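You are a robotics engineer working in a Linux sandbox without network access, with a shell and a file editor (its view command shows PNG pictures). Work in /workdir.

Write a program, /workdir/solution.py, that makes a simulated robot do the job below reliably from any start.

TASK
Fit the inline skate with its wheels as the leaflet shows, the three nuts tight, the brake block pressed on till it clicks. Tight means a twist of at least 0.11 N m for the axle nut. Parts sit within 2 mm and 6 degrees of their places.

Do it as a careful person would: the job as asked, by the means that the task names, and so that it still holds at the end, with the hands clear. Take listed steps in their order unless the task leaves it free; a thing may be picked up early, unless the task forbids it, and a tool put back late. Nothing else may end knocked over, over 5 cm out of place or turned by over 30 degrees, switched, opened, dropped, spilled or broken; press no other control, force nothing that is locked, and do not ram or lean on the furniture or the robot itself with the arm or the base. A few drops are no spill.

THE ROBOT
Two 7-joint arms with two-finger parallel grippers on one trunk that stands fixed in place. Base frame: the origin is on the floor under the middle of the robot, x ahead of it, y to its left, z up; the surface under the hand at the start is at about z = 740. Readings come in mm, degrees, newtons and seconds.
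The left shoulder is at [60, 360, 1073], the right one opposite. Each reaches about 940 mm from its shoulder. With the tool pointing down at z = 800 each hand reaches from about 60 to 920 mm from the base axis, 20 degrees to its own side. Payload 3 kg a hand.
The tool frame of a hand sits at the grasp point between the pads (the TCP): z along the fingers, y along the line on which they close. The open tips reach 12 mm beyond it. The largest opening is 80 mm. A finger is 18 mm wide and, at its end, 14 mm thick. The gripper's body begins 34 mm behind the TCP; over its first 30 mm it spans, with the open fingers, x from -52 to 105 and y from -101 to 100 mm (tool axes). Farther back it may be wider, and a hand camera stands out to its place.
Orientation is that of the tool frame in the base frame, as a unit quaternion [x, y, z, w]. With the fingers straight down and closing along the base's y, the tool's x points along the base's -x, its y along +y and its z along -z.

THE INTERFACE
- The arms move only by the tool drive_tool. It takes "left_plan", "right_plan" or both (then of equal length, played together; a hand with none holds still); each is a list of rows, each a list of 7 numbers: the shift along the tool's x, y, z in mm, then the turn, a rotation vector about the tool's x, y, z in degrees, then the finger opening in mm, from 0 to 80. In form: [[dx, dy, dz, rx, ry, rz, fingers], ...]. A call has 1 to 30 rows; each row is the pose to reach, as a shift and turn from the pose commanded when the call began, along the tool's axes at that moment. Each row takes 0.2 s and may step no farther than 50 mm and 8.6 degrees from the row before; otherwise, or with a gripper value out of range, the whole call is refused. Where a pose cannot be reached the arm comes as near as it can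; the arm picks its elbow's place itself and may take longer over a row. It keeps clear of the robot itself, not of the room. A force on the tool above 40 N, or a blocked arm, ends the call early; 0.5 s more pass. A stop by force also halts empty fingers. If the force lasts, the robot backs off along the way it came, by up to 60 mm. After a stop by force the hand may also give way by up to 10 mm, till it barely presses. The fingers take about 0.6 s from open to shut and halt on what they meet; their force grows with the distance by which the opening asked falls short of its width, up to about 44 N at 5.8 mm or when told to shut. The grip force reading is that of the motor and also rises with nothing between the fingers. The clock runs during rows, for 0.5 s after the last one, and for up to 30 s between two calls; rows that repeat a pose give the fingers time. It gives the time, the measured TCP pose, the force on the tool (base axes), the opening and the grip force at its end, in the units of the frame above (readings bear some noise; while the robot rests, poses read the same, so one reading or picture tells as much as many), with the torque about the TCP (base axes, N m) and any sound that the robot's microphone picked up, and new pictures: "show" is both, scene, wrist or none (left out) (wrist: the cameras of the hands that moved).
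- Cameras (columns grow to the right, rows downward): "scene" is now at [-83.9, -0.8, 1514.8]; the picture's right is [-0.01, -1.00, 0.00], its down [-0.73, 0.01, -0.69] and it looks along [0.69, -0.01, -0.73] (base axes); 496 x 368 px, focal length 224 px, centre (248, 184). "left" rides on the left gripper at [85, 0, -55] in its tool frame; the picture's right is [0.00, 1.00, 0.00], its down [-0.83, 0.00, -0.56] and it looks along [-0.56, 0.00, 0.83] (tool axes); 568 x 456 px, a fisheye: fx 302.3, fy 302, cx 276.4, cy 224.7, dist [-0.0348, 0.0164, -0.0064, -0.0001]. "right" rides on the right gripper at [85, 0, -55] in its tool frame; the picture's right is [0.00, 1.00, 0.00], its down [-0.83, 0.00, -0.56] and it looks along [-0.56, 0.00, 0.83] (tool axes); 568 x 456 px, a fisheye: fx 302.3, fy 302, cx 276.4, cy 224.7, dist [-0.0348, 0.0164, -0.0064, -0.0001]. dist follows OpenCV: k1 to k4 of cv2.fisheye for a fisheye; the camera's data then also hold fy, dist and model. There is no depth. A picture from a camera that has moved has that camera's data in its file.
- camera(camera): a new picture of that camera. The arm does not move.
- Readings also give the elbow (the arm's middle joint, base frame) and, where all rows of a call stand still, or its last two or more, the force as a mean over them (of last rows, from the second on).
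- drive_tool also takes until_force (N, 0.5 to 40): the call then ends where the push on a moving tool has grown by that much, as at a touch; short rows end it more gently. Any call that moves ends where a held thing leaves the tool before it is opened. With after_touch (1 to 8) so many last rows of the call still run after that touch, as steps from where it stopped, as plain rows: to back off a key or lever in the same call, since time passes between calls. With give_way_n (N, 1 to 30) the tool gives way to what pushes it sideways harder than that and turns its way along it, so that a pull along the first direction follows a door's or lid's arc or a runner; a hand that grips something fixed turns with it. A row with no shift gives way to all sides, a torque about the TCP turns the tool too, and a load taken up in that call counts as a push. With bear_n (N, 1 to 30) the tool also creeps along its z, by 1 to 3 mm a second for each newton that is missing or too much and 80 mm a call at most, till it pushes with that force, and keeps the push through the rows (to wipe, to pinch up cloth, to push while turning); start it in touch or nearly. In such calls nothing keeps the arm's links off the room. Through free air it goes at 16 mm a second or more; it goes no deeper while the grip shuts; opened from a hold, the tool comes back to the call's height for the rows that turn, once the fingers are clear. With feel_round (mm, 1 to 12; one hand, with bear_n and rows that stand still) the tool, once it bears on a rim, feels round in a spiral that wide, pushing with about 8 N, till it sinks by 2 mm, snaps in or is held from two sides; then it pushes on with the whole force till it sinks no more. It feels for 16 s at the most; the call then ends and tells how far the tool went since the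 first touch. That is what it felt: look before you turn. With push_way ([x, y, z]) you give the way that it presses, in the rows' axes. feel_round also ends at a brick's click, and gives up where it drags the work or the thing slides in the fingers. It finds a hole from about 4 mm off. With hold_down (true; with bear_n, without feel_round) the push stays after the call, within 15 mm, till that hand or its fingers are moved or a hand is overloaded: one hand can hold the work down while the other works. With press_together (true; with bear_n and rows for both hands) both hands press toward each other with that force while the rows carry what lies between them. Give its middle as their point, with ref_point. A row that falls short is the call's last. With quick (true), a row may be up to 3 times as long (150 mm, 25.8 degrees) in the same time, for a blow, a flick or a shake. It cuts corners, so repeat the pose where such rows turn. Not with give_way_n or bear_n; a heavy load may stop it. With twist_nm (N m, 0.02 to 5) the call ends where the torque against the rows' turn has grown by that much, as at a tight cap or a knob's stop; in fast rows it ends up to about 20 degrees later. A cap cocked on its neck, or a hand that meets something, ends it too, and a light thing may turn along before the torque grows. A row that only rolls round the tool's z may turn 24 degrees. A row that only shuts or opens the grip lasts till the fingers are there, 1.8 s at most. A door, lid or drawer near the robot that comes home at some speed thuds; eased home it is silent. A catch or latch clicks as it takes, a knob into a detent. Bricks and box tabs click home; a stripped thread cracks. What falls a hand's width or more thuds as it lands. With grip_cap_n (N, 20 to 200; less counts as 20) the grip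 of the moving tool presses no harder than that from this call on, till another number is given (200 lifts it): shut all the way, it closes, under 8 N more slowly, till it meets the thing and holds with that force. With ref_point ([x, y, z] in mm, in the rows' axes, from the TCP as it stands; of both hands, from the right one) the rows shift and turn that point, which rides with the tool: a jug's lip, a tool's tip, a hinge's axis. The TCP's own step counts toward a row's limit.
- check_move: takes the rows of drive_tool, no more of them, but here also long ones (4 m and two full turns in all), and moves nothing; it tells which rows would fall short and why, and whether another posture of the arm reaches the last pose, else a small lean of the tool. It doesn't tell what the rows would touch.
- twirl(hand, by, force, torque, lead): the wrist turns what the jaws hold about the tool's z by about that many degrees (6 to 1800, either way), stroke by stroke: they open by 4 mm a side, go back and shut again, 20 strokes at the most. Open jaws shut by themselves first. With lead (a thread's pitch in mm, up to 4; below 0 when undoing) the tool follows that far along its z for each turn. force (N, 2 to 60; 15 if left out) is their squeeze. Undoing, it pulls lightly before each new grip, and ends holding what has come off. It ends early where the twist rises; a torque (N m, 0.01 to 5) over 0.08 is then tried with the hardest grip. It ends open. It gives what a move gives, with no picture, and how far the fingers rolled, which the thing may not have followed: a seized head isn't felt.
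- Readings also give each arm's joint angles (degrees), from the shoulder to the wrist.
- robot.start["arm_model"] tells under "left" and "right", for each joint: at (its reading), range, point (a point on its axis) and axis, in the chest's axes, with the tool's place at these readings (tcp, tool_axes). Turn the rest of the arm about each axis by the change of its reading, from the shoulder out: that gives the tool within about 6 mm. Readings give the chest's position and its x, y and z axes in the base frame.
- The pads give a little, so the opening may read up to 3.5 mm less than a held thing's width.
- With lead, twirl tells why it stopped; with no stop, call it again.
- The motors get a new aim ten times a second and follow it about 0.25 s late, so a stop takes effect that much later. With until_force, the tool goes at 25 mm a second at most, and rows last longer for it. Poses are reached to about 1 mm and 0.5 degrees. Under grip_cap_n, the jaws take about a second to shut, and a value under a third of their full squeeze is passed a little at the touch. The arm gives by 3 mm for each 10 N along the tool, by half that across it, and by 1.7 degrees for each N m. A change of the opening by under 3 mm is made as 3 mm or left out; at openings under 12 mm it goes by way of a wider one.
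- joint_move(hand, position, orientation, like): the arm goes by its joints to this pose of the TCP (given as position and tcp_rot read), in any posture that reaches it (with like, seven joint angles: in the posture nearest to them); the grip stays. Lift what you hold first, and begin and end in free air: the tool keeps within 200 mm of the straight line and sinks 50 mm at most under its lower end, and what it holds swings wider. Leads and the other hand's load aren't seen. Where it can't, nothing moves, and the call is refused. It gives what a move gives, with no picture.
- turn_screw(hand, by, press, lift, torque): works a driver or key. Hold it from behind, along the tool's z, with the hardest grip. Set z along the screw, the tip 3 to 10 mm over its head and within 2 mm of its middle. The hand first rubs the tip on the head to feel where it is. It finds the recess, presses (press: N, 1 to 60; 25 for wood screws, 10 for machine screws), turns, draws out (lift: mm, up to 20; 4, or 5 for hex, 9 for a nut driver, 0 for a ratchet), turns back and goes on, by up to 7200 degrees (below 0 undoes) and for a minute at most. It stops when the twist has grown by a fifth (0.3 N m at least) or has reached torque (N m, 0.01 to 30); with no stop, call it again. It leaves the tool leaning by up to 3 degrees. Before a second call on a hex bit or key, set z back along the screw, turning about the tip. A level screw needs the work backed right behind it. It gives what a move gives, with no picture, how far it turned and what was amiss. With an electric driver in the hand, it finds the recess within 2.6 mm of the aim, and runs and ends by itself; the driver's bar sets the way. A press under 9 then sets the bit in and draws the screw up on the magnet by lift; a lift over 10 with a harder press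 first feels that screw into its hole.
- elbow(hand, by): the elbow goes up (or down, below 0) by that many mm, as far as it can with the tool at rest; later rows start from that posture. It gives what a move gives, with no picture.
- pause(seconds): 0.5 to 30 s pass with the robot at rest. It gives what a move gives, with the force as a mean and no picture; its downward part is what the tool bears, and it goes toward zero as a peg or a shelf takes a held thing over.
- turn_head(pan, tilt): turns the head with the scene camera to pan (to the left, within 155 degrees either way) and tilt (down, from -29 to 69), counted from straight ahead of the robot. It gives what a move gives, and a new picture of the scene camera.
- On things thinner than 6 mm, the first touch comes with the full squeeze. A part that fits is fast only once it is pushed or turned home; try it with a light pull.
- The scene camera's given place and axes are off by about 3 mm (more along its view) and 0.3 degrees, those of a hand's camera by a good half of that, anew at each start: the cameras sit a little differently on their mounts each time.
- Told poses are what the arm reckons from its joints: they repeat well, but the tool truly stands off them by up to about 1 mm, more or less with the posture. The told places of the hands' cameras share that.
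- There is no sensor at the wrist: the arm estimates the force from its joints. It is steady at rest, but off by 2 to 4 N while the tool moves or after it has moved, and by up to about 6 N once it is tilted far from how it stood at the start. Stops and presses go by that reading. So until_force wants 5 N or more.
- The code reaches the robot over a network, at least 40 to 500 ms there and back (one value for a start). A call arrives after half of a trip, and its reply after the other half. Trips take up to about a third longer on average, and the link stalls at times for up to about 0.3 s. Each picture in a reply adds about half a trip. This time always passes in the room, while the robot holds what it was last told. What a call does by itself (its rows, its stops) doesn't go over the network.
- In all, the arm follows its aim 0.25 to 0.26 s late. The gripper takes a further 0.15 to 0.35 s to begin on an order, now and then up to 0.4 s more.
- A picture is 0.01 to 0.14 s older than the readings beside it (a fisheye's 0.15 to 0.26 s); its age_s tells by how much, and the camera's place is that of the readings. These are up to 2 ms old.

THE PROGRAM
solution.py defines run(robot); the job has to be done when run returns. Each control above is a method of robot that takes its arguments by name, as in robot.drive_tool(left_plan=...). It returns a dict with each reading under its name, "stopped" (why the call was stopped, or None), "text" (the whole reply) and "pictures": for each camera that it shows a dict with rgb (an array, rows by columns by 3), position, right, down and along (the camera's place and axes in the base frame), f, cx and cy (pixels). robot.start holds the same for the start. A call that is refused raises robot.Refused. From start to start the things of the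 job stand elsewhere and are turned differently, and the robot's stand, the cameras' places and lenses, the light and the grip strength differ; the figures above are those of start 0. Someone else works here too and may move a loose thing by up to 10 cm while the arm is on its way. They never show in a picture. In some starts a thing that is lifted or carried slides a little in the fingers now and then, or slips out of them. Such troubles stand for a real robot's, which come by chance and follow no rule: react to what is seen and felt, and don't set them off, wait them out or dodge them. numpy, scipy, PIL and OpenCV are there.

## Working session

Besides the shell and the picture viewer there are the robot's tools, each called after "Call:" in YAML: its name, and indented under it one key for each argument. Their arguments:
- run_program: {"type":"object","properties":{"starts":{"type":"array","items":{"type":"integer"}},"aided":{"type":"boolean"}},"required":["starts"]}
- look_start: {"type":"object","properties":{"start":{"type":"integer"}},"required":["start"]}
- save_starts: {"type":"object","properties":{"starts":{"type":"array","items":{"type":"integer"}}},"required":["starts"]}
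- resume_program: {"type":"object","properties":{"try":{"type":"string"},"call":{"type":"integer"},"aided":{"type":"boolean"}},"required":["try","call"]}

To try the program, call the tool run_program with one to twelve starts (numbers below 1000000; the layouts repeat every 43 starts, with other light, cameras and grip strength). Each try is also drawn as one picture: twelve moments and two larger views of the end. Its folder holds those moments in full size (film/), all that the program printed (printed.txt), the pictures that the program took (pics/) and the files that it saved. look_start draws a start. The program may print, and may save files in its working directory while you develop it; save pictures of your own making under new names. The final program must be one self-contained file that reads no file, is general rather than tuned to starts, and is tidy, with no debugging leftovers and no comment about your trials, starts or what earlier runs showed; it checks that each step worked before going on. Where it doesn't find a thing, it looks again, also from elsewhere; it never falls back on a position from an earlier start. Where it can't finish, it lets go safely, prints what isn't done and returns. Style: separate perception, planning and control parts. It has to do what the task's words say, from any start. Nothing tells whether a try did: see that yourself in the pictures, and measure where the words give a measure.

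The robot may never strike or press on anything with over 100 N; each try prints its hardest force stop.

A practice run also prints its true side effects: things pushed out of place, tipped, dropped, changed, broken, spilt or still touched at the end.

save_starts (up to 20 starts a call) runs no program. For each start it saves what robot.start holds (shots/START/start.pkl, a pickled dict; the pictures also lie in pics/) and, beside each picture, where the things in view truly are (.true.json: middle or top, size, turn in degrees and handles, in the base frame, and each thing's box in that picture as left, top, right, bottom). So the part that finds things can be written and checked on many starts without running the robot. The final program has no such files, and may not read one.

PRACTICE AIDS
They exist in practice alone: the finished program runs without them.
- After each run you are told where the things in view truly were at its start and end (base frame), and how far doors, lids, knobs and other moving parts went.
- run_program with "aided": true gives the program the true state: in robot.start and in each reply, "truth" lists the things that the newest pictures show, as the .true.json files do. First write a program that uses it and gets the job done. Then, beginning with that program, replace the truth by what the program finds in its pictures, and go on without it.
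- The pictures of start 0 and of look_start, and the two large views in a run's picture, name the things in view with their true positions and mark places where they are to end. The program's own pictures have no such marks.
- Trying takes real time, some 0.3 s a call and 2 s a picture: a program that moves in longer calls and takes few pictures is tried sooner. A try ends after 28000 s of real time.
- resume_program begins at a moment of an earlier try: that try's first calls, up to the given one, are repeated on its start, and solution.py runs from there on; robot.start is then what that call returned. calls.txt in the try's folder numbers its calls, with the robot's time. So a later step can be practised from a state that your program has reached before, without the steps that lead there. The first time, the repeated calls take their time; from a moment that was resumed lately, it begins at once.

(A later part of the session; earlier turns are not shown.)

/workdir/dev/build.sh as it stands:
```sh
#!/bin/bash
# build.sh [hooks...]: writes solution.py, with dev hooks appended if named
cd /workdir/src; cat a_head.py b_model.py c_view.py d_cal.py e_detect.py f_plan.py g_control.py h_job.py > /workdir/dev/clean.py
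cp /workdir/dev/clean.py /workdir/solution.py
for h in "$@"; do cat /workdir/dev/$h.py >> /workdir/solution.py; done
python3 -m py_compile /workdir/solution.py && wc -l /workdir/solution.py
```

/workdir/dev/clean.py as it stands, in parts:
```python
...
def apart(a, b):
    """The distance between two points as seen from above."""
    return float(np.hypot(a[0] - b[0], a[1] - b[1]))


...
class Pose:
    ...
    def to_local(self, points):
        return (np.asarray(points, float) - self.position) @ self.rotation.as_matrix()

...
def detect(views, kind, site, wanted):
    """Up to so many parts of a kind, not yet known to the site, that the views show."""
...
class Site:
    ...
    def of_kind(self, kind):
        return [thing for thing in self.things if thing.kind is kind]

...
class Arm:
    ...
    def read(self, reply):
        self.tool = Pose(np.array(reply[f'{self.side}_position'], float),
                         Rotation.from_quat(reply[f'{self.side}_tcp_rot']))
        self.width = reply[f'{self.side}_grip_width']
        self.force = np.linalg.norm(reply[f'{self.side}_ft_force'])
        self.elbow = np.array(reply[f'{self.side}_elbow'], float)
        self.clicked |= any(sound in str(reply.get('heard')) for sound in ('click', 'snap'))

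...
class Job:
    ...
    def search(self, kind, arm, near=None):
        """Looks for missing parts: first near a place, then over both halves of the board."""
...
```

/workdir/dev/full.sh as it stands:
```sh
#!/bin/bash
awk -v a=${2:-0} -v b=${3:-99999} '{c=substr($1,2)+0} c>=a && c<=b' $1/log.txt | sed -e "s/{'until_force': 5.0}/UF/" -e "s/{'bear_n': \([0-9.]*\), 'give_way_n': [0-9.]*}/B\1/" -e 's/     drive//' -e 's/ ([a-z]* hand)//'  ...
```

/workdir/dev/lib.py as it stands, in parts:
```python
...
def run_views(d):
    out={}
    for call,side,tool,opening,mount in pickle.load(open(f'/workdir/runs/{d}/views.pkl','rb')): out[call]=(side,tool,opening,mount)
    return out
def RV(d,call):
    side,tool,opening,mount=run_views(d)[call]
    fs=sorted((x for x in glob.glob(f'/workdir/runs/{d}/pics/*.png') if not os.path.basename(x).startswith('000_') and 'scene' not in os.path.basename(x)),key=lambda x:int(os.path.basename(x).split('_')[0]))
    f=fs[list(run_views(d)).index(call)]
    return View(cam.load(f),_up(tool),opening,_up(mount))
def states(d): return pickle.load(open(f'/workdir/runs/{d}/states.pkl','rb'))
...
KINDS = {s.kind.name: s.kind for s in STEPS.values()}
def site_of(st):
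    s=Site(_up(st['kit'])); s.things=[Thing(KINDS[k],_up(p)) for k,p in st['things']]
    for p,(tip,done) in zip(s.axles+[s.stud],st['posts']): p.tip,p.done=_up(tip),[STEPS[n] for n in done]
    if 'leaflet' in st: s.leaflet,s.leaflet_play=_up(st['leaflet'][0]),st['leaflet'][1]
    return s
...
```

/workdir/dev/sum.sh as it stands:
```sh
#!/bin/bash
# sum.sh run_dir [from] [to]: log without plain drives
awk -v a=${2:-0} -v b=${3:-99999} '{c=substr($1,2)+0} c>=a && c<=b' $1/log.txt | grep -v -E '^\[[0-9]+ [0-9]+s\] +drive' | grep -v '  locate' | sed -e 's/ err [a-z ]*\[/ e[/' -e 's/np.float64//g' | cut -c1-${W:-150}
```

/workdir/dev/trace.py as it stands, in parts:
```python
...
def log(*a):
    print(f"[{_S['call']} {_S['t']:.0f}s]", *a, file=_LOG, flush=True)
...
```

```bash
cd /workdir && cat dev/drop2.py dev/drops.py dev/seg.sh dev/lib.py | cut -c1-220 && ls runs | tail -30
```

```text
_D = dict(armed=None, rng=None, kind=None, seen=set(), n=0)
DROP_STEPS = lambda step: step is not PLATE_STEP
_move0, _fit3, _taking0, _search0 = Arm.move, Job.fit, plan_taking, Job.search
def _move(arm, *wps, opening=None, step=45.0):
    post, rng = _D['armed'], _D['rng']
    if post and arm.load and apart(wps[-1].position, post.tip.position) < 12 and apart(arm.aim.position, post.tip.position) > 30:
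        _D['armed'] = None; _D['kind'] = arm.load.kind; _D['seen'] = set(); _D['n'] += 1
        goal = wps[-1]; w = arm.load.width + 12
        short = rng.uniform(2, 36); end = goal.shifted(vec(-short, rng.uniform(-3, 3)))
        poses = [arm.aim]
        for p in (wps[0], end): poses += between(poses[-1], p, 45.0, 8.0)
        moving = rng.random() < 0.5
        arm.load = None
        if moving: arm.play([(p, 0.0) for p in poses[1:-1]] + [(end, w), (goal, w), (goal, w)])
        else: arm.play([(p, 0.0) for p in poses[1:]] + [(end, 0.0), (end, w), (end, w), (end, w)])
        log('DROP', _D['n'], _D['kind'].name, post.name, 'short %.0f' % short, 'moving' if moving else 'still')
        raise Interrupted('the test let it fall')
    _move0(arm, *wps, opening=opening, step=step)
Arm.move = _move
def _see(r, arm):
    j = _S['job']
    if _D['kind'] and j and j.site:
        for t in _S['truth']:
            if 'centre' in t and t['name'].endswith(_D['kind'].name):
                p = _rel(np.array(t['centre'], float)); key = tuple((p / 4).round())
                fitted = any(apart(t['centre'], q.tip.position) < 4 and any(s.kind is _D['kind'] and abs(q.point_at(s.seat)[2] - t['centre'][2]) < 4 for s in q.done) for q in j.site.axles)
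                if abs(p[1]) < 200 and key not in _D['seen'] and not fitted and not arm.load:
                    _D['seen'].add(key); log('TRUE', _D['n'], _D['kind'].name, p, 'tilt', t.get('tilt'))
_wrap(Arm, 'look', _see)
def plan_taking(site, thing, fitter):
    g = _taking0(site, thing, fitter)
    p = site.kit.to_local(thing.pose.position)
    if g is None: log('NOPLAN', thing.kind.name, p.round(1), 'tilt %.0f' % thing.pose.tilt)
    return g and replace(g, cost=g.cost + (1000 if abs(p[1]) > 190 else 0))
def _fit4(j, step, post):
    if _D['rng'] is None: _D['rng'] = np.random.default_rng(int(abs(sum(j.robot.start['right_position'])) * 10))
    _D['armed'] = post if DROP_STEPS(step) else None; _D['kind'] = None
    try: _fit3(j, step, post)
    except Unfinished as e:
        log('FAIL', step.name, post.name, e)
        if step is PLATE_STEP: raise
        j.recover(e); j.to_fit[step.kind] -= 1
Job.fit = _fit4
WIDER_SURVEY = ((50, 80, 168, -20), (20, 160, 168, -20))
Job.screw_down = lambda *a: None
_wrap(Job, 'slide', lambda r, j, arm, th, g: '%s from %s tilt %.0f by %s h%.0f t%.0f' % (th.kind.name, _rel(th.pose.position), th.pose.tilt, g.drag, heading_of(g.tool.rotation), 180 - g.tool.tilt))
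_G0 = run
def run(robot):
    global _print
    keep = _print
    _print = lambda *a, **k: keep(*a, **k) if 'file' in k or not str(a[0]).startswith('Trying') else None
    _G0(robot)
import glob,re,sys,numpy as np,collections
rows=[]
for f in sorted(glob.glob('/workdir/runs/%s_*/log.txt'%sys.argv[1])):
    L=open(f).read().split('\n'); s=f.split('/')[-2][9:]; old=[]
    idx=[i for i,l in enumerate(L) if '] DROP' in l]
    for i in idx:
        j=next((k for k in range(i,len(L)) if '=====' in L[k]),len(L)); seg=L[i:j]
        step=[l for l in L[:i] if '=====' in l][-1].split('===== ')[1].split(' real')[0]
        m=re.search(r'DROP (\d+) (.*) (\w+) (?:axle|stud) short (\d+) (\w+)',L[i]); kind=m.group(2)
        T=[]
        for l in seg:
            if ' pick ' in l or ' slide ' in l: break
            t=re.search(r'TRUE \d+ .* \[(.*)\] tilt (\S+)',l)
            if t:
                p=np.array([float(v) for v in t.group(1).split()])
                if not any(k==kind and np.linalg.norm(p-q)<6 for k,q in old): T.append((p,t.group(2)))
        old+=[(kind,p) for p,_ in T]
        p,tilt=T[0] if T else (None,None)
        onpost=any('find_on_post' in l and 'None' not in l for l in seg[:40])
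        det=p is not None and any(np.hypot(*(np.array(eval(x))[:2]-p[:2]))<10 for l in seg if 'detect' in l for x in re.findall(r'\((\[.*?\]),',l))
        far=any(' recognise' in l and re.search(r'\[ *([-\d.]+) +([-\d.]+)',l.split('views')[1]) for l in seg)
        picks=[l for l in seg if ' pick ' in l and 'ok=True' in l]
        # was the dropped one taken: the first pick's hand place
        took=''
        if picks:
            k=seg.index(picks[0]); r=[l for l in seg[:k] if 'recognise' in l][-1]
            y=float(re.search(r'\[ *([-\d.]+) +([-\d.]+)',r.split('views')[1]).group(2)); took='T' if abs(y)<190 else 'other'
        flags=('P' if onpost else '')+('D' if det else '')+('S' if any(' slide ' in l for l in seg) else '')+('N' if any('NOPLAN' in l for l in seg) else '')+('F' if any('FAIL' in l for l in seg) else '')
        rows.append((s,re.search(r'\[(\d+)',L[i]).group(1),step.replace(' axle','').replace('bearing','b'),int(m.group(4)),m.group(5)[0],None if p is None else p.round().astype(int).tolist(),tilt,flags,took))
def ok(r): return 'F' not in r[7] and ('P' in r[7] or ('D' in r[7] and r[8]=='T'))
c=collections.Counter((r[2].rsplit(' ',1)[0],ok(r)) for r in rows); print(sorted(c.items()))
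print('ok: on post',sum(ok(r) and 'P' in r[7] for r in rows),'slid',sum(ok(r) and 'S' in r[7] for r in rows))
for r in sorted(rows,key=lambda r:(r[2].rsplit(' ',1)[0],r[5] is None,(r[5] or [0,0,0])[2]>25)):
    if not ok(r): print(*[str(x).replace(' ','') for x in r])
#!/bin/bash
# seg.sh run_dir call lines: the telling lines after a call
dev/sum.sh $1 $2 | grep -v -E 'elbow|detect.*: \[\]|check_load|measure_post|sup 0\.[012]' | sed -e 's/ (\S* cpu)//' -e 's/ [0-9]*s\]/]/' -e 's/  */ /g' -e 's/recognise/rec/' -e 's/Trying again, as//' | head -${3:-12} | c
import sys,glob,os,pickle,time; sys.path.insert(0,'/workdir/dev')
import cam
from copy import copy
from functools import cached_property
from clean import *
np.set_printoptions(suppress=True,precision=2,linewidth=200)
PP={0:(495,10),1:(495,10),2:(545,-140),3:(595,-40),4:(495,-40),5:(595,10),6:(545,10),7:(645,-40),8:(495,-90),9:(495,10),10:(595,-90),15:(545,-40),11:(495,-90),19:(495,-90),12:(495,-40),16:(495,-40),17:(495,-40),13:(595,1
def V(path,mount=None,width=None):
    p=pickle.load(open(path+'.pkl','rb'))
    v=View(p,Pose(np.array(p['tcp']),Rotation.from_quat(p['quat'])),width or p.get('width',80),mount or CAMERA_MOUNT); return v
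def draw(view,shape,pose,half=50,s=5,gam=0.7,mask=True):
    c=view.project(pose.position+UP*np.mean([r[1] for r in shape.rings])); o=c-half
    M=np.array([[s,0,-o[0]*s],[0,s,-o[1]*s]],float)
    im=cv2.warpAffine(cam.gam(view.picture['rgb'],gam),M,(2*half*s,2*half*s),flags=cv2.INTER_CUBIC)
    if mask:
        m=cv2.warpAffine(view.open_sight,M,(2*half*s,2*half*s)); e=cv2.morphologyEx((m>.5).astype(np.uint8),cv2.MORPH_GRADIENT,np.ones((2,2),np.uint8)); im[e>0]=(255,0,255)
    t=Trace(view,shape,pose)
    if len(t.runs):
      off,cl=t.offsets(pose)
      for r,a,b in zip(t.pixels(pose),off,cl):
        for q in r[1:3]: cv2.circle(im,tuple(((q-o)*s).round().astype(int).tolist()),1,(0,255,0) if abs(a)<.8 and b>.3 else (0,80,255),-1)
    return im
M={k:Pose(a,Rotation.from_quat(b)) for k,(a,b) in pickle.load(open('/workdir/dev/mounts.pkl','rb')).items()}
def meanscore(data,sh):
    tot=n=0
    for vs,pose in data:
        for v in vs:
            t=Trace(v,sh,pose)
            if len(t.runs): tot+=t.scores(pose,np.zeros((1,3)))[0]; n+=len(t.runs)
    return tot/max(n,1)
def tune(mk,x,data,freedom,rounds=3,steps=(0.6,0.3,0.15)):
    x=dict(x)
    for st in steps[:rounds]:
        data=[(vs,refine(vs,mk(**x),p,freedom).pose) for vs,p in data]
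        for k in x:
            c=[(meanscore(data,mk(**dict(x,**{k:x[k]+st*j}))),j) for j in (-2,-1,0,1,2)]
            x[k]=round(x[k]+st*max(c)[1],2)
    fits=[refine(vs,mk(**x),p,freedom) for vs,p in data]
    print(x,np.array([f.support for f in fits])); return x,fits
import json
from PIL import Image
def _up(t): return Pose(np.array(t[0]), Rotation.from_quat(t[1]))
def run_views(d):
    out={}
    for call,side,tool,opening,mount in pickle.load(open(f'/workdir/runs/{d}/views.pkl','rb')): out[call]=(side,tool,opening,mount)
    return out
def RV(d,call):
    side,tool,opening,mount=run_views(d)[call]
    fs=sorted((x for x in glob.glob(f'/workdir/runs/{d}/pics/*.png') if not os.path.basename(x).startswith('000_') and 'scene' not in os.path.basename(x)),key=lambda x:int(os.path.basename(x).split('_')[0]))
    f=fs[list(run_views(d)).index(call)]
    return View(cam.load(f),_up(tool),opening,_up(mount))
def states(d): return pickle.load(open(f'/workdir/runs/{d}/states.pkl','rb'))
STEPS = {s.name: s for s in (LOWER_BEARING, SPACER_STEP, WHEEL_STEP, UPPER_BEARING, PLATE_STEP, WASHER_STEP, NUT_STEP, BLOCK_STEP)}
KINDS = {s.kind.name: s.kind for s in STEPS.values()}
def site_of(st):
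    s=Site(_up(st['kit'])); s.things=[Thing(KINDS[k],_up(p)) for k,p in st['things']]
    for p,(tip,done) in zip(s.axles+[s.stud],st['posts']): p.tip,p.done=_up(tip),[STEPS[n] for n in done]
    if 'leaflet' in st: s.leaflet,s.leaflet_play=_up(st['leaflet'][0]),st['leaflet'][1]
    return s
def V0(path):
    p=pickle.load(open(path+'.pkl','rb')); c=Pose(np.array(p['position']),Rotation.from_matrix(cam.axes(p).T))
    return View(p,c.compose(CAMERA_MOUNT.relative(Pose(vec()))),80,CAMERA_MOUNT)
040_start319
040_start320
040_start321
040_start322
040_start351
040_start354
041_start323
041_start324
041_start325
041_start326
041_start327
041_start328
041_start329
041_start330
041_start331
041_start332
041_start344
041_start394
042_start390
042_start392
042_start394
042_start397
042_start401
042_start402
042_start403
042_start404
042_start409
042_start410
042_start416
042_start417
```

```bash
cd /workdir && python3 dev/drops.py 042 | cut -c1-200 | head -90
```

```text
[(('brake block brake', False), 2), (('brake block brake', True), 3), (('lower b', False), 9), (('lower b', True), 24), (('nut', False), 9), (('nut', True), 4), (('spacer', False), 8), (('spacer', Tru
ok: on post 4 slid 9
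402 2812 brakeblockbrakestud 12 m [56,70,17] 88 DNF 
409 2868 brakeblockbrakestud 24 s [53,132,17] 88 F 
392 62 lowerbmiddle 35 s [67,-12,3] 0 DSF 
397 66 lowerbmiddle 36 m [26,-11,3] 0 DF 
397 780 lowerbheel 21 s [28,81,3] 0  other
403 201 lowerbheel 24 m [21,60,11] 90  other
404 66 lowerbmiddle 31 m [22,-8,3] 0 D other
394 236 lowerbheel 11 m [82,70,40] 9  other
410 271 lowerbheel 9 s [85,64,40] 171 F other
416 78 lowerbmiddle 16 s [81,-10,40] 10  other
416 173 lowerbtoe 21 m [84,-91,40] 9 F other
402 1981 nutmiddle 3 s [-44,-57,-728] 90  other
397 2329 nuttoe 9 s [106,-11,83] 1  T
401 1621 nuttoe 34 s [102,-11,82] 1  T
401 1717 nutheel 15 s [102,-91,82] 1  T
402 2079 nuttoe 20 m [103,-11,83] 1 NF 
409 2335 nuttoe 33 m [100,-10,83] 1  T
409 2447 nutheel 14 s [100,-90,83] 1 NF 
416 1976 nutmiddle 23 s None None  other
416 2085 nuttoe 23 m None None N T
392 867 spacermiddle 35 m [71,-31,5] 180 DS other
394 321 spacermiddle 11 m [54,-24,6] 90 DN other
401 476 spacerheel 20 m [23,78,6] 90 DNF 
402 425 spacertoe 18 m [6,-121,6] 90  other
403 343 spacertoe 10 m [67,-102,6] 90 DSF 
409 293 spacermiddle 8 m [-56,-72,-6] 90  other
410 355 spacermiddle 9 s [26,-14,6] 90  other
416 533 spacertoe 14 s [49,-81,4] 0 DF T
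392 1787 upperbmiddle 31 s [46,-5,3] 0  other
392 1844 upperbtoe 22 m [30,-105,3] 180  other
394 880 upperbmiddle 14 s [58,64,2] 180 DF T
397 1370 upperbmiddle 30 s [11,-11,3] 0  other
397 1459 upperbtoe 29 m [124,-147,3] 0 DF T
401 779 upperbmiddle 18 m [68,-22,2] 180 DS other
402 1125 upperbheel 12 s [19,58,10] 90 DNF 
404 1029 upperbmiddle 7 s [31,17,3] 180 DF 
409 1408 upperbmiddle 11 m [14,-24,3] 180 D other
416 944 upperbmiddle 20 m [23,-8,2] 180 DSN other
417 916 upperbheel 6 m [36,-9,2] 180  T
390 1113 upperbheel 19 s [79,70,64] 24 DNF 
392 1897 upperbheel 8 m [107,72,62] 14 F T
394 1003 upperbtoe 6 s [102,-10,68] 157  T
403 1000 upperbtoe 14 s [87,-89,66] 1 F 
410 1215 upperbtoe 18 m [90,-92,66] 1 NF 
417 846 upperbmiddle 18 s [83,-10,65] 4  other
397 1870 washertoe 28 s [-65,-102,-11] 0  other
402 1576 washerheel 21 m [9,142,8] 90 NF 
409 1899 washermiddle 6 s [73,-34,8] 102  other
416 1552 washertoe 11 m [578,193,-752] 180 N other
410 994 wheelheel 25 m [20,82,12] 180 DF T
390 551 wheelmiddle 28 m [61,-10,28] 68  other
402 595 wheelmiddle 24 m [60,-10,27] 59 D other
403 848 wheelheel 7 s [103,68,57] 17 F 
404 578 wheelmiddle 32 s [60,-19,27] 59  other
404 671 wheeltoe 28 s [62,-83,28] 66 DNF T
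409 1115 wheelheel 27 s [59,67,28] 69 DNF 
417 686 wheeltoe 4 m [104,-88,56] 18 F 
```

```bash
cd /workdir && cat dev/seg.sh | tail -1 | cut -c200-; dev/seg.sh runs/042_start397 66 22; echo; dev/seg.sh runs/042_start404 1029 14; echo; dev/seg.sh runs/042_start392 1787 8; echo;  dev/seg.sh runs/042_start397 780 8
```

```text
 | head -${3:-12} | cut -c1-${W:-110}
[66] DROP 1 bearing middle axle short 36 moving
[66] PRINT  the test let it fall
[69] TRUE 1 bearing [ 25.7 -11.3 3. ] tilt 0
[73] find_on_post None 
[80] rec bearing views 3 [ 25.1 -11.1 3.3] tilt 0.0 sup 0.60 n 95 e[-0.5 0.2 0.3] tilt 0 
[80] detect bearing wanted 1: [([25.1, -11.1, 3.5], 0)] 
[91] rec bearing views 2 [ 25.2 -10.7 4.2] tilt 0.0 sup 0.53 n 105 e[-0.5 0.5 1.2] tilt 0
[93] rec bearing views 3 [ 25.2 -10.7 4.2] tilt 0.0 sup 0.54 n 154 e[-0.5 0.5 1.1] tilt 0
[95] rec bearing views 3 [ 25.2 -10.7 4.2] tilt 0.0 sup 0.58 n 150 e[-0.4 0.6 1.2] tilt 0 
[103] pick bearing right ok=False h-0 t12 open 30 exact False rel -12 cost 72.8 
[107] rec bearing views 2 [ 25.4 -10.9 3.8] tilt 0.0 sup 0.53 n 105 e[-0.3 0.4 0.8] tilt 0
[109] rec bearing views 3 [ 25.2 -11. 4.1] tilt 0.0 sup 0.52 n 154 e[-0.5 0.3 1.1] tilt 0
[111] rec bearing views 3 [ 25.1 -10.9 4.1] tilt 0.0 sup 0.54 n 150 e[-0.5 0.4 1.1] tilt 0 
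[119] pick bearing right ok=False h-0 t12 open 30 exact False rel -12 cost 92.8 
[123] rec bearing views 2 [ 25.2 -10.7 3.9] tilt 0.0 sup 0.50 n 104 e[-0.4 0.5 0.9] tilt 0
[125] rec bearing views 3 [ 25.3 -10.7 3.9] tilt 0.0 sup 0.52 n 153 e[-0.4 0.5 0.9] tilt 0
[127] rec bearing views 3 [ 25.3 -10.8 4. ] tilt 0.0 sup 0.56 n 149 e[-0.4 0.5 1. ] tilt 0 
[131] pick bearing right ok=False h-0 t12 open 30 exact False rel -12 cost 112.8 
[135] rec bearing views 2 [ 25. -10.8 4.3] tilt 0.0 sup 0.52 n 105 e[-0.7 0.5 1.3] tilt 0
[137] rec bearing views 3 [ 25.1 -10.7 4.2] tilt 0.0 sup 0.53 n 154 e[-0.5 0.5 1.1] tilt 0
[139] rec bearing views 3 [ 25.1 -10.8 4.2] tilt 0.0 sup 0.56 n 149 e[-0.5 0.5 1.2] tilt 0 
[143] pick bearing right ok=False h-0 t12 open 30 exact False rel -12 cost 132.8 

[1029] DROP 9 bearing middle axle short 7 still
[1029] PRINT  the test let it fall
[1032] TRUE 9 bearing [30.7 17.1 2.7] tilt 180
[1032] TRUE 9 bearing [17.8 -9.9 2.7] tilt 0
[1036] find_on_post None 
[1042] rec bearing views 3 [30.1 16.5 2.7] tilt 0.0 sup 0.69 n 102 e[-0.6 -0.6 -0. ] tilt 180 
[1042] detect bearing wanted 1: [([30.1, 16.5, 3.5], 0)] 
[1053] rec bearing views 2 [29.5 16.3 3.3] tilt 0.0 sup 0.63 n 107 e[-1.2 -0.8 0.6] tilt 180 
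[1061] pick bearing right ok=False h-15 t10 open 30 exact False rel 10 cost 72.6 
[1066] rec bearing views 2 [29.3 16.6 3.8] tilt 0.0 sup 0.67 n 108 e[-1.4 -0.6 1.1] tilt 180 
[1074] pick bearing right ok=False h-15 t10 open 30 exact False rel 10 cost 90.9 
[1079] rec bearing views 2 [29.9 16.4 3.2] tilt 0.0 sup 0.71 n 108 e[-0.9 -0.8 0.5] tilt 180 
[1086] pick bearing right ok=False h-15 t10 open 30 exact False rel 10 cost 109.6 
[1091] rec bearing views 2 [30.1 16.5 2.8] tilt 0.0 sup 0.60 n 107 e[-0.7 -0.6 0.1] tilt 180 

[1787] DROP 7 bearing middle axle short 31 still
[1787] PRINT  the test let it fall
[1790] TRUE 7 bearing [45.9 -5.2 2.7] tilt 0
[1790] TRUE 7 bearing [70.9 14.9 2.7] tilt 0
[1794] find_on_post None 
[1802] rec bearing views 2 [ 3.9 215.6 11.5] tilt 0.0 sup 0.85 n 104 e[-0.4 -0.1 0.8] tilt 0 
[1808] pick bearing left ok=True h-0 t0 open 36 exact True rel 0 cost 1000.1 
[1817] try_on upper bearing ok=True height -17.0 (seat -22.7) 

[780] DROP 2 bearing heel axle short 21 still
[780] PRINT  the test let it fall
[783] TRUE 2 bearing [27.5 80.8 3. ] tilt 0
[783] TRUE 2 bearing [ 25.7 -11.3 3. ] tilt 0
[787] find_on_post None 
[795] rec bearing views 2 [ 0.3 214.9 11.6] tilt 0.0 sup 0.66 n 106 e[0.2 1.2 0.6] tilt 0 
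[805] pick bearing left ok=True h-0 t0 open 36 exact True rel 0 cost 1000.1 
[812] try_on lower bearing ok=True height -17.4 (seat -39.7) 
```

```bash
cd /workdir && cat dev/trace.py | cut -c1-260
```

```text
# ---- development hooks ----
import time as _time, pickle as _pickle, traceback as _tb, functools as _ft
np.set_printoptions(suppress=True, precision=2, linewidth=220)
_S = dict(call=0, t=0.0, views=[], truth=[], t0=_time.time(), job=None)
_LOG = open('log.txt', 'w')
STOP_AT = None
SKIP = None
RESUME = None
def log(*a):
    print(f"[{_S['call']} {_S['t']:.0f}s]", *a, file=_LOG, flush=True)
def _rel(p):
    j = _S['job']
    return (j.site.kit.to_local(p) if j and j.site else np.array(p)).round(1)
def _pp(p): return (p.position.tolist(), p.rotation.as_quat().tolist())
def _up(t): return Pose(np.array(t[0]), Rotation.from_quat(t[1]))
class _Proxy:
    def __init__(s, r): s._r = r; s.start = r.start; s.Refused = r.Refused
    def __getattr__(s, n):
        f = getattr(s._r, n)
        def g(**k):
            rep = f(**k); _S['call'] += 1; _S['t'] = rep.get('t', _S['t'])
            if rep.get('truth'): _S['truth'] = rep['truth']
            if n not in ('camera', 'turn_head'):
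                side = k.get('hand') or ('left' if 'left_plan' in k else 'right')
                o = {a: b for a, b in k.items() if not a.endswith('_plan') and a != 'hand'}
                R = Rotation.from_quat(rep[side + '_tcp_rot'])
                st = (rep['stopped'] or '').replace('the force on the tool changed by as much as was asked', 'TOUCH').replace("; the commanded pose now lies on the row's line, as far along as the tool got", '').replace('stopped in ', '')[:150]
                log('   ', n[:5], side[0], len(k.get(side + '_plan', [])), o or '', np.array(rep[side + '_position']), 'h%.1f' % heading_of(R), 't%.1f' % (180 - Pose(vec(), R).tilt),
                    'w', rep[side + '_grip_width'], 'F', np.array(rep[side + '_ft_force']).round(0), 'e%.0f' % elbow_swing(side, Pose(np.array(rep[side + '_position']), R), np.array(rep[side + '_elbow'])), st, rep.get('heard') or '')
            if n == 'twirl':
                if s._r.start.get('truth'):
                    tr = s._r.camera(camera=k['hand']).get('truth') or []; _S['call'] += 1
                    _S['views'].append((_S['call'],) + _S['views'][-1][1:])
                else: tr = []
                p = np.array(rep[k['hand'] + '_position'])
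                log('  rolled', rep.get('fingers rolled'), rep.get('strokes'), [(t['centre'], t.get('yaw')) for t in tr if 'nut' in t['name'] and 'centre' in t and apart(t['centre'], p) < 10], rep.get('heard') or '')
            return rep
        return g
def _wrap(owner, name, show):
    f = owner[name] if isinstance(owner, dict) else getattr(owner, name)
    static = not isinstance(owner, dict) and isinstance(owner.__dict__[name], staticmethod)
    def g(*a, **k):
        t = _time.process_time(); r = f(*a, **k); d = _time.process_time() - t
        try: m = show(r, *a, **k)
        except Exception as e: m = 'show failed %r' % e
        if m is not None: log(name, m, '(%.1fs cpu)' % d if d > 1 else '')
        return r
    if isinstance(owner, dict): owner[name] = g
    else: setattr(owner, name, staticmethod(g) if static else g)
def _err(p):
    c = [t for t in _S['truth'] if 'centre' in t]
    if not c: return ''
    t = min(c, key=lambda t: np.linalg.norm(np.array(t['centre']) - p))
    if np.linalg.norm(np.array(t['centre']) - p) > 15: return ''
    return 'err %s %s tilt %s' % (t['name'], (p - np.array(t['centre'])).round(1), t.get('tilt'))
def _fit(f): return '%s tilt %.1f sup %.2f n %d %s' % (_rel(f.pose.position), f.pose.tilt, f.support, f.runs, _err(f.pose.position))
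def _look(r, arm):
    _S['views'].append((_S['call'], arm.side, _pp(r.tool), r.opening, _pp(arm.mount)))
    _pickle.dump(_S['views'], open('views.pkl', 'wb'))
_wrap(Arm, 'look', _look)
_G = globals()
_wrap(_G, 'find_kit', lambda r, v: r and (r.position, r.yaw))
_wrap(_G, 'calibrate', lambda r, *a: r and ('mount', r[0].position - CAMERA_MOUNT.position, (r[0].rotation * CAMERA_MOUNT.rotation.inv()).as_rotvec(degrees=True), 'pattern', r[1].position, round(r[1].yaw, 2)) or 'FAILED')
_wrap(_G, 'recognise', lambda r, v, k, *a: '%s views %d %s' % (k.name, len(v), _fit(r)))
_wrap(_G, 'detect', lambda r, v, k, s, w: '%s wanted %d: %s' % (k.name, w, [(_rel(t.pose.position).tolist(), round(t.pose.tilt)) for t in r]))
_wrap(_G, 'measure_post', lambda r, v, p, reach: '%s views %d reach %.0f sup %.2f tip %s' % (p.name, len(v), reach, r, _rel(p.tip.position)))
_wrap(_G, 'plan_set_down', lambda r, *a: r and '%s h%.0f t%.0f' % (_rel(r.position), heading_of(r.rotation), 180 - r.tilt))
_wrap(Job, 'check_load', lambda r, arm, v: 'views %d load %s tilt %.1f yaw %.1f w %.1f %s' % (len(v), arm.load.pose.position, arm.load_pose.tilt, arm.load_pose.yaw, arm.load.width, _err(arm.load_pose.position)))
_wrap(Job, 'pick', lambda r, j, arm, th, g: '%s %s ok=%s h%.0f t%.0f open %.0f exact %s rel %.0f cost %.1f' % (th.kind.name, arm.side, r, heading_of(g.tool.rotation), 180 - g.tool.tilt, g.opening, g.exact, g.release, g.cost))
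_wrap(Job, 'try_on', lambda r, arm, step, tip: '%s ok=%s height %.1f (seat %.1f)' % (step.name, r, arm.load_pose.position[2] - tip.position[2], step.seat))
_wrap(Post, 'proud', lambda r, p, step, h: '%s %.1f' % (step.name, r))
_wrap(Job, 'find_on_post', lambda r, *a: str(r))
_wrap(Job, 'feel_surface', lambda r, *a: '%.2f' % r)
_wrap(_G, 'find_leaflet', lambda r, *a: r and (_rel(r.position).tolist(), round(r.yaw, 1)) or 'FAILED')
_loc = locate
def locate(views, shape, guess, reach, *a, **k):
    f = _loc(views, shape, guess, reach, *a, **k)
    import sys
    if sys._getframe(1).f_code.co_name in ('check_load', 'find_on_post'): log('  locate reach', reach, _fit(f), 'moved', (f.pose.position - guess.position).round(1))
    return f
_STEPS = {s.name: s for s in (LOWER_BEARING, SPACER_STEP, WHEEL_STEP, UPPER_BEARING, PLATE_STEP, WASHER_STEP, NUT_STEP, BLOCK_STEP)}
_KINDS = {s.kind.name: s.kind for s in _STEPS.values()}
def _dump(j):
    s = j.site
    return dict(kit=_pp(s.kit), leaflet=(_pp(s.leaflet), s.leaflet_play), things=[(t.kind.name, _pp(t.pose)) for t in s.things], posts=[(_pp(p.tip), [d.name for d in p.done]) for p in s.axles + [s.stud]],
                arms={k: (_pp(a.mount), _pp(a.aim), a.opening) for k, a in j.arms.items()}, parked=list(j.parked), to_fit={k.name: n for k, n in j.to_fit.items()},
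                to_do=[(st.name, p) for st, p in j.to_do], call=_S['call'])
def _restore(j, d):
    s = j.site = Site(_up(d['kit'])); s.things = [Thing(_KINDS[k], _up(p)) for k, p in d['things']]
    for p, (tip, done) in zip(s.axles + [s.stud], d['posts']): p.tip, p.done = _up(tip), [_STEPS[n] for n in done]
    for k, (m, aim, o) in d['arms'].items(): a = j.arms[k]; a.mount, a.aim, a.opening = _up(m), _up(aim), o
    if 'leaflet' in d: s.leaflet, s.leaflet_play = _up(d['leaflet'][0]), d['leaflet'][1]
    j.parked = set(d['parked']); j.to_fit = {_KINDS[k]: n for k, n in d['to_fit'].items()}; j.to_do = [(_STEPS[n], p) for n, p in d['to_do']]
    _S['call'] = d['call']
_set_up, _fitstep = Job.set_up, Job.fit
def _set_up2(j):
    _S['job'] = j
    if RESUME: _restore(j, RESUME)
    else: _set_up(j)
    if SKIP: j.to_do = [x for x in j.to_do if not SKIP(*x)]
def _fit2(j, step, post):
    _S.setdefault('states', []).append(_dump(j)); _pickle.dump(_S['states'], open('states.pkl', 'wb'))
    log('=====', step.name, post.name, 'real %.0f min' % ((_time.time() - _S['t0']) / 60))
    if STOP_AT and STOP_AT(step, post): raise Unfinished('the development stop was reached')
    _fitstep(j, step, post)
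Job.set_up, Job.fit = _set_up2, _fit2
_run, _print = run, print
def run(robot):
    def p(*a, **k):
        _print(*[str(x)[:160] for x in a], **k)
        if 'file' not in k: log('PRINT', *a)
    _G['print'] = p
    try: _run(_Proxy(robot))
    except Exception:
        _print('CRASH', _tb.format_exc()[-120:]); log(_tb.format_exc())
    _print('calls', _S['call'], 'robot time', _S['t'], 'real min %.1f' % ((_time.time() - _S['t0']) / 60))
```

```bash
cd /workdir && dev/full.sh runs/042_start404 1054 1062 | cut -c1-200; echo; dev/full.sh runs/042_start397 96 104 | cut -c1-200; echo;  dev/sum.sh runs/042_start392 1794 1802 | cut -c1-200; dev/sum.sh runs/042_start397 787 795 | cut -c1-200
```

```text
[1054 1755s] r 3  [522.7 -23.1 785.6] h-15.2 t10.0 w 29.6 F [ 0. -2. -0.] e13  
[1055 1756s] r 2  [522.7 -23.  785.7] h-15.2 t10.0 w 29.6 F [-0. -2. -0.] e13  
[1056 1757s] r 3  [522.7 -23.2 784.5] h-15.2 t10.0 w 29.6 F [ 0. -0. -1.] e13  
[1057 1758s] r 3  [521.7 -23.2 784.8] h-15.2 t10.0 w 29.6 F [-0. -2. -0.] e13  
[1058 1760s] r 3  [522.5 -23.  784.2] h-14.8 t10.0 w 29.6 F [ 0. -2. -0.] e13  
[1059 1761s] r 3  [521.9 -23.5 784.2] h-15.2 t9.9 w 29.6 F [ 0. -1. -0.] e13  
[1060 1762s] r 11 UF [522.  -23.1 779. ] h-15.2 t9.9 w 29.6 F [ 0. -1.  0.] e13 row 5: TOUCH 
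[1061 1764s] r 2  [522.1 -24.3 812. ] h-15.2 t9.9 w 29.6 F [-0. -0. -1.] e13  
[1061 1764s] pick bearing right ok=False h-15 t10 open 30 exact False rel 10 cost 72.6 
[1062 1766s] r 4  [545.7 -78.6 834.7] h-15.2 t10.0 w 29.6 F [ 0. -1. -1.] e11  

[96 195s] r 4  [621.6 -99.9 785.4] h-0.2 t11.8 w 30.4 F [-0. -1.  2.] e9  
[97 196s] r 2  [621.7 -99.9 785.4] h-0.2 t11.8 w 30.4 F [-0. -1.  2.] e9  
[98 198s] r 3  [622.  -99.  785.1] h-0.1 t12.3 w 30.4 F [-1. -0. -0.] e10  
[99 199s] r 3  [621.9 -99.  784.8] h-0.1 t11.7 w 30.4 F [-1.  1.  0.] e10  
[100 200s] r 3  [ 621.8 -100.   784.4] h-0.1 t12.3 w 30.4 F [-1.  2. -1.] e9  
[101 202s] r 3  [621.7 -99.5 784.8] h-0.1 t11.7 w 30.4 F [-1.  2. -1.] e10  
[102 204s] r 11 UF [621.5 -99.6 776.7] h-0.1 t11.8 w 30.4 F [0. 1. 1.] e10 row 6: TOUCH 
[103 205s] r 2  [621.9 -99.3 809.9] h-0.1 t11.9 w 30.4 F [-1.  0.  0.] e9  
[103 205s] pick bearing right ok=False h-0 t12 open 30 exact False rel -12 cost 72.8 
[104 210s] r 4  [ 664.8 -144.8  813.8] h-0.3 t0.4 w 30.4 F [-1.  1.  0.] e7  

[1794 3461s] find_on_post None 
[1798 3466s] measure_post middle axle views 2 reach 4 sup 0.64 tip [108.8  -7.6  80.3] 
[1802 3474s] recognise bearing views 2 [  3.9 215.6  11.5] tilt 0.0 sup 0.85 n 104 e[-0.4 -0.1  0.8] tilt 0 
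[787 2154s] find_on_post None 
[791 2159s] measure_post heel axle views 2 reach 4 sup 0.71 tip [102.   70.1  81.5] 
[795 2167s] recognise bearing views 2 [  0.3 214.9  11.6] tilt 0.0 sup 0.66 n 106 e[0.2 1.2 0.6] tilt 0 
```

```bash
cd /workdir && cp -r src dev/src_042 && grep -h 'check_load' runs/041_start32[345]/log.txt | sed -e 's/.* w \([0-9.]*\).*/\1/' | sort -n | awk '{printf "%s ", int($1*2)/2}' | tr ' ' '\n' | uniq -c | tr '\n' ' '; echo; for x in "409 2868" "402 425" "410 355" "403 201" "409 293" "394 321" "392 867"; do set -- $x; echo "== $x"; W=130 dev/seg.sh runs/042_start$1 $2 11 | grep -v -E 'PRINT|find_on_post'; done
```

```text
      9 12       2 15.5       3 16       6 16.5       3 20      23 20.5       5 21       2 29.5       1 30       6 31       1 57.5       3 58       6 58.5 
== 409 2868
[2868] DROP 16 brake block brake stud short 24 still
[2872] TRUE 16 brake block [ 53.2 132.3 16.9] tilt 88
[2904] rec brake block views 2 [ 58.7 139.3 9.2] tilt 91.6 sup 0.62 n 60 e[ 5.5 7.1 -7.7] tilt 88
[2904] rec brake block views 2 [ -97.2 -375.7 -8. ] tilt 80.9 sup 0.52 n 60 
[2904] rec brake block views 2 [ -95. -231.8 2. ] tilt 81.4 sup 0.41 n 76 
[2904] detect brake block wanted 1: [([-95.0, -231.8, 6.7], 81)]
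[2936] rec brake block views 2 [ 58.5 146.2 7.1] tilt 92.7 sup 0.50 n 60 
[2936] rec brake block views 2 [ -96.8 -373.6 -5.5] tilt 80.6 sup 0.58 n 58 
[2936] rec brake block views 2 [ -95.4 -231.6 1.8] tilt 80.7 sup 0.46 n 76 
== 402 425
[425] DROP 5 spacer toe axle short 18 moving
[427] TRUE 5 spacer [ 5.9 -121.2 5.7] tilt 90
[439] rec spacer views 3 [ 6.3 -122.9 5.4] tilt 0.0 sup 0.46 n 66 e[ 0.4 -1.7 -0.3] tilt 90
[439] rec spacer views 2 [120.5 219.3 8.8] tilt 0.0 sup 0.60 n 44 e[ 0.4 4.3 -3.9] tilt 0 
[439] detect spacer wanted 1: [([120.5, 219.3, 5.0], 0)]
[448] rec spacer views 2 [120.4 215. 12.7] tilt 0.0 sup 0.67 n 60 e[ 0.4 -0.1 -0. ] tilt 0 
[455] pick spacer left ok=True h-90 t0 open 27 exact True rel 0 cost 1002.8 
[461] try_on spacer ok=True height -31.6 (seat -31.2) 
[462] ===== spacer heel axle real 17 min
== 410 355
[355] DROP 4 spacer middle axle short 9 still
[358] TRUE 4 spacer [ 26.1 -13.5 6.1] tilt 90
[369] rec spacer views 3 [ 24.1 -12.4 -1.3] tilt 88.9 sup 0.53 n 72 e[-1.9 1.1 -7.4] tilt 90
[369] rec spacer views 2 [121.3 283.4 12.3] tilt 0.0 sup 0.55 n 44 e[ 1. 3.3 -0.8] tilt 0 
[369] detect spacer wanted 1: [([121.3, 283.4, 12.3], 0)]
[378] rec spacer views 2 [120.5 215.2 13.2] tilt 0.0 sup 0.64 n 60 e[-0.3 0.1 0.1] tilt 0 
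[388] pick spacer left ok=True h45 t0 open 27 exact True rel 0 cost 1001.5 
[398] try_on spacer ok=True height -30.9 (seat -31.2) 
[399] ===== spacer toe axle real 18 min
== 403 201
[201] DROP 3 bearing heel axle short 24 moving
[204] TRUE 3 bearing [20.6 60.3 10.6] tilt 90
[214] rec bearing views 2 [ 59.2 351.2 6.7] tilt 0.0 sup 0.53 n 60 e[-1. 6.1 -3.9] tilt 0
[214] rec bearing views 3 [ 108.4 -133.3 5.3] tilt 84.3 sup 0.36 n 87 
[214] rec bearing views 3 [ 58.6 284. 8. ] tilt 0.0 sup 0.48 n 91 e[-1.5 3.8 -2.7] tilt 0
[214] rec bearing views 3 [ 59.5 221.2 4.5] tilt 0.0 sup 0.37 n 95 e[-0.4 6.1 -6.1] tilt 0
[214] detect bearing wanted 1: [([59.2, 351.2, 3.5], 0)]
[222] rec bearing views 2 [ 60.6 279.6 11.1] tilt 0.0 sup 0.65 n 104 e[ 0.5 -0.6 0.5] tilt 0 
[229] pick bearing left ok=True h0 t0 open 36 exact True rel 0 cost 1000.1 
== 409 293
[293] DROP 4 spacer middle axle short 8 moving
[296] TRUE 4 spacer [-55.8 -71.7 -6.1] tilt 90
[308] rec spacer views 3 [121.5 219.9 8.4] tilt 0.0 sup 0.57 n 66 e[ 1.4 4.6 -4.4] tilt 0 
[308] detect spacer wanted 1: [([121.5, 219.9, 5.0], 0)] 
[317] rec spacer views 2 [120. 279.8 12.6] tilt 0.0 sup 0.63 n 60 e[-0.1 -0.5 -0.2] tilt 0 
[327] pick spacer left ok=True h0 t0 open 27 exact True rel 0 cost 1000.1 
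[338] try_on spacer ok=True height -32.4 (seat -31.2) 
[339] ===== spacer toe axle real 12 min
[347] rec spacer views 2 [120.4 214.7 13. ] tilt 0.0 sup 0.61 n 60 e[ 0.3 -0.6 0.1] tilt 0 
== 394 321
[321] DROP 4 spacer middle axle short 11 moving
[324] TRUE 4 spacer [ 54. -23.6 5.5] tilt 90
[334] rec spacer views 3 [ 54.2 -24. 4.7] tilt 88.3 sup 0.79 n 72 e[ 0.2 -0.4 -0.8] tilt 90
[334] detect spacer wanted 1: [([54.2, -24.0, 6.6], 88)]
[338] NOPLAN spacer [ 54.2 -24. 6.6] tilt 88
[343] rec spacer views 2 [120. 279.8 13. ] tilt 0.0 sup 0.68 n 60 e[-0.1 0.4 0.5] tilt 0 
[349] pick spacer left ok=True h-0 t0 open 27 exact False rel 0 cost 1025.2 
[349] plan_set_down [ 14.9 150. 13.4] h-0 t0 
[355] NOPLAN spacer [ 54.2 -24. 6.6] tilt 88
== 392 867
[867] DROP 2 spacer middle axle short 35 moving
[870] TRUE 2 spacer [ 71. -31.1 4.7] tilt 180
[880] rec spacer views 3 [ 71.3 -31. 4.9] tilt 4.9 sup 0.63 n 64 e[0.2 0.1 0.2] tilt 180 
[880] detect spacer wanted 1: [([71.3, -31.0, 5.5], 5)] 
[889] rec spacer views 2 [ 71.7 -30.6 4.2] tilt 0.0 sup 0.60 n 65 e[ 0.7 0.5 -0.5] tilt 180 
[900] rec spacer views 3 [ 70.3 -31.1 5. ] tilt 0.0 sup 0.70 n 66 e[-0.7 -0. 0.3] tilt 180 
[900] detect spacer wanted 1: [([70.3, -31.1, 5.0], 0)] 
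[900] slide spacer from [ 71.7 -30.6 4.2] tilt 0 by [-20. 0.06 0. ] h-0 t32 
[904] rec spacer views 2 [ 71.2 -30.3 4.3] tilt 0.0 sup 0.60 n 65 e[ 0.2 0.8 -0.4] tilt 180 
```

```bash
cd /workdir && cat > dev/redetect.py <<'EOF'
# redetect.py RUN: replays the first search after each induced drop
exec(open('/workdir/dev/lib.py').read())
import re, multiprocessing as mp
def cases(run):
    for f in sorted(glob.glob('/workdir/runs/%s_*/log.txt'%run)):
        d=f.split('/')[-2]; L=open(f).read().split('\n'); old=[]
        call=lambda l:int(re.match(r'\[(\d+)',l).group(1))
        for i in [i for i,l in enumerate(L) if '] DROP' in l]:
            kind=re.search(r'DROP \d+ (.*) \w+ (?:axle|stud) short',L[i]).group(1)
            j=next((k for k in range(i,len(L)) if '=====' in L[k] or ' detect ' in L[k] or ' pick ' in L[k]),None)
            T=[]
            for l in L[i:j]:
                t=re.search(r'TRUE \d+ .* \[(.*)\] tilt (\S+)',l)
                if t:
                    p=np.array([float(v) for v in t.group(1).split()])
                    if not any(k==kind and np.linalg.norm(p-q)<6 for k,q in old): T.append((p,t.group(2)))
            old+=[(kind,p) for p,_ in T]
            if j is None or ' detect ' not in L[j] or not T or not -20<T[0][0][2]<25: continue
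            r=[l for l in L[:i] if 'recognise' in l][-1]
            took=np.array([float(v) for v in re.search(r'views \d \[(.*?)\]',r).group(1).split()])
            yield d,call(L[i]),call(L[j]),kind,T[0],took
def work(c):
    d,c0,c1,kind,(p,tilt),took=c; kind=KINDS[kind]
    st=[s for s in states(d) if s['call']<=c0][-1]; site=site_of(st)
    mine=site.of_kind(kind)
    if mine: site.things.remove(min(mine,key=lambda t:apart(site.kit.to_local(t.pose.position),took)))
    vs=[RV(d,k) for k in [k for k in run_views(d) if k<=c1][-3:]]
    t=time.time(); r=detect(vs,kind,site,1)
    e=None if not r else (site.kit.to_local(r[0].pose.position)-p).round(1)
    return d[9:],c0,kind.name,p.round().tolist(),tilt,e,r and round(r[0].pose.tilt),round(time.time()-t)
if __name__=='__main__':
    with mp.Pool(2) as P: R=P.map(work,list(cases(sys.argv[1])),1)
    good=lambda r:r[5] is not None and np.hypot(*r[5][:2])<6
    print('found',sum(map(good,R)),'of',len(R),'cpu',sum(r[7] for r in R))
    for r in R:
        if not good(r) or abs(r[5][2])>4: print(*r[:7])
EOF
dev/build.sh >/dev/null; time python3 dev/redetect.py 042
```

```text
found 102 of 121 cpu 257
390 842 wheel [30.0, 65.0, 22.0] 144 [ 0.4 -0.1  5.1] 36
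390 1037 bearing [59.0, -86.0, 2.0] 0 [  1.4 304.4   1. ] 0
392 997 spacer [58.0, -85.0, 6.0] 90 [13.  54.1 -0.7] 0
392 1690 wheel [22.0, 75.0, 23.0] 142 [0.6 0.6 4.4] 37
394 704 wheel [29.0, -98.0, 18.0] 156 [ 0.5 -0.3  4.2] 24
397 973 spacer [67.0, -91.0, 5.0] 0 [ 53.  304.4   9.6] 0
397 1370 bearing [11.0, -11.0, 3.0] 0 [ 49.8 302.7   6.3] 37
397 1870 washer [-65.0, -102.0, -11.0] 0 None []
401 1810 brake block [55.0, 109.0, 16.0] 88 [ 200.8 -272.1    4.3] 136
402 425 spacer [6.0, -121.0, 6.0] 90 [114.6 340.5  -0.7] 0
402 708 wheel [52.0, 10.0, 20.0] 29 [ -23.4 -110.8    1. ] 20
402 1125 bearing [19.0, 58.0, 10.0] 90 None []
402 1576 washer [9.0, 142.0, 8.0] 90 None []
403 201 bearing [21.0, 60.0, 11.0] 90 [ 38.6 290.9  -7.1] 0
409 293 spacer [-56.0, -72.0, -6.0] 90 [177.3 291.6  11.1] 0
409 998 wheel [11.0, -79.0, 21.0] 150 [7.4 4.8 5. ] 33
409 1899 washer [73.0, -34.0, 8.0] 102 None []
409 2868 brake block [53.0, 132.0, 17.0] 88 None []
410 355 spacer [26.0, -14.0, 6.0] 90 [ 95.2 296.9   6.2] 0
410 424 spacer [70.0, -91.0, 5.0] 180 [-44.5  78.2   1.4] 90
416 533 spacer [49.0, -81.0, 4.0] 0 [ 74.9 305.7   0.5] 0
417 753 wheel [19.0, 76.0, 19.0] 151 [0.1 0.1 5.2] 29
417 916 bearing [36.0, -9.0, 2.0] 180 [-12.8  90.4   1.1] 0
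real	2m10.084s
user	3m45.925s
sys	0m5.356s
```

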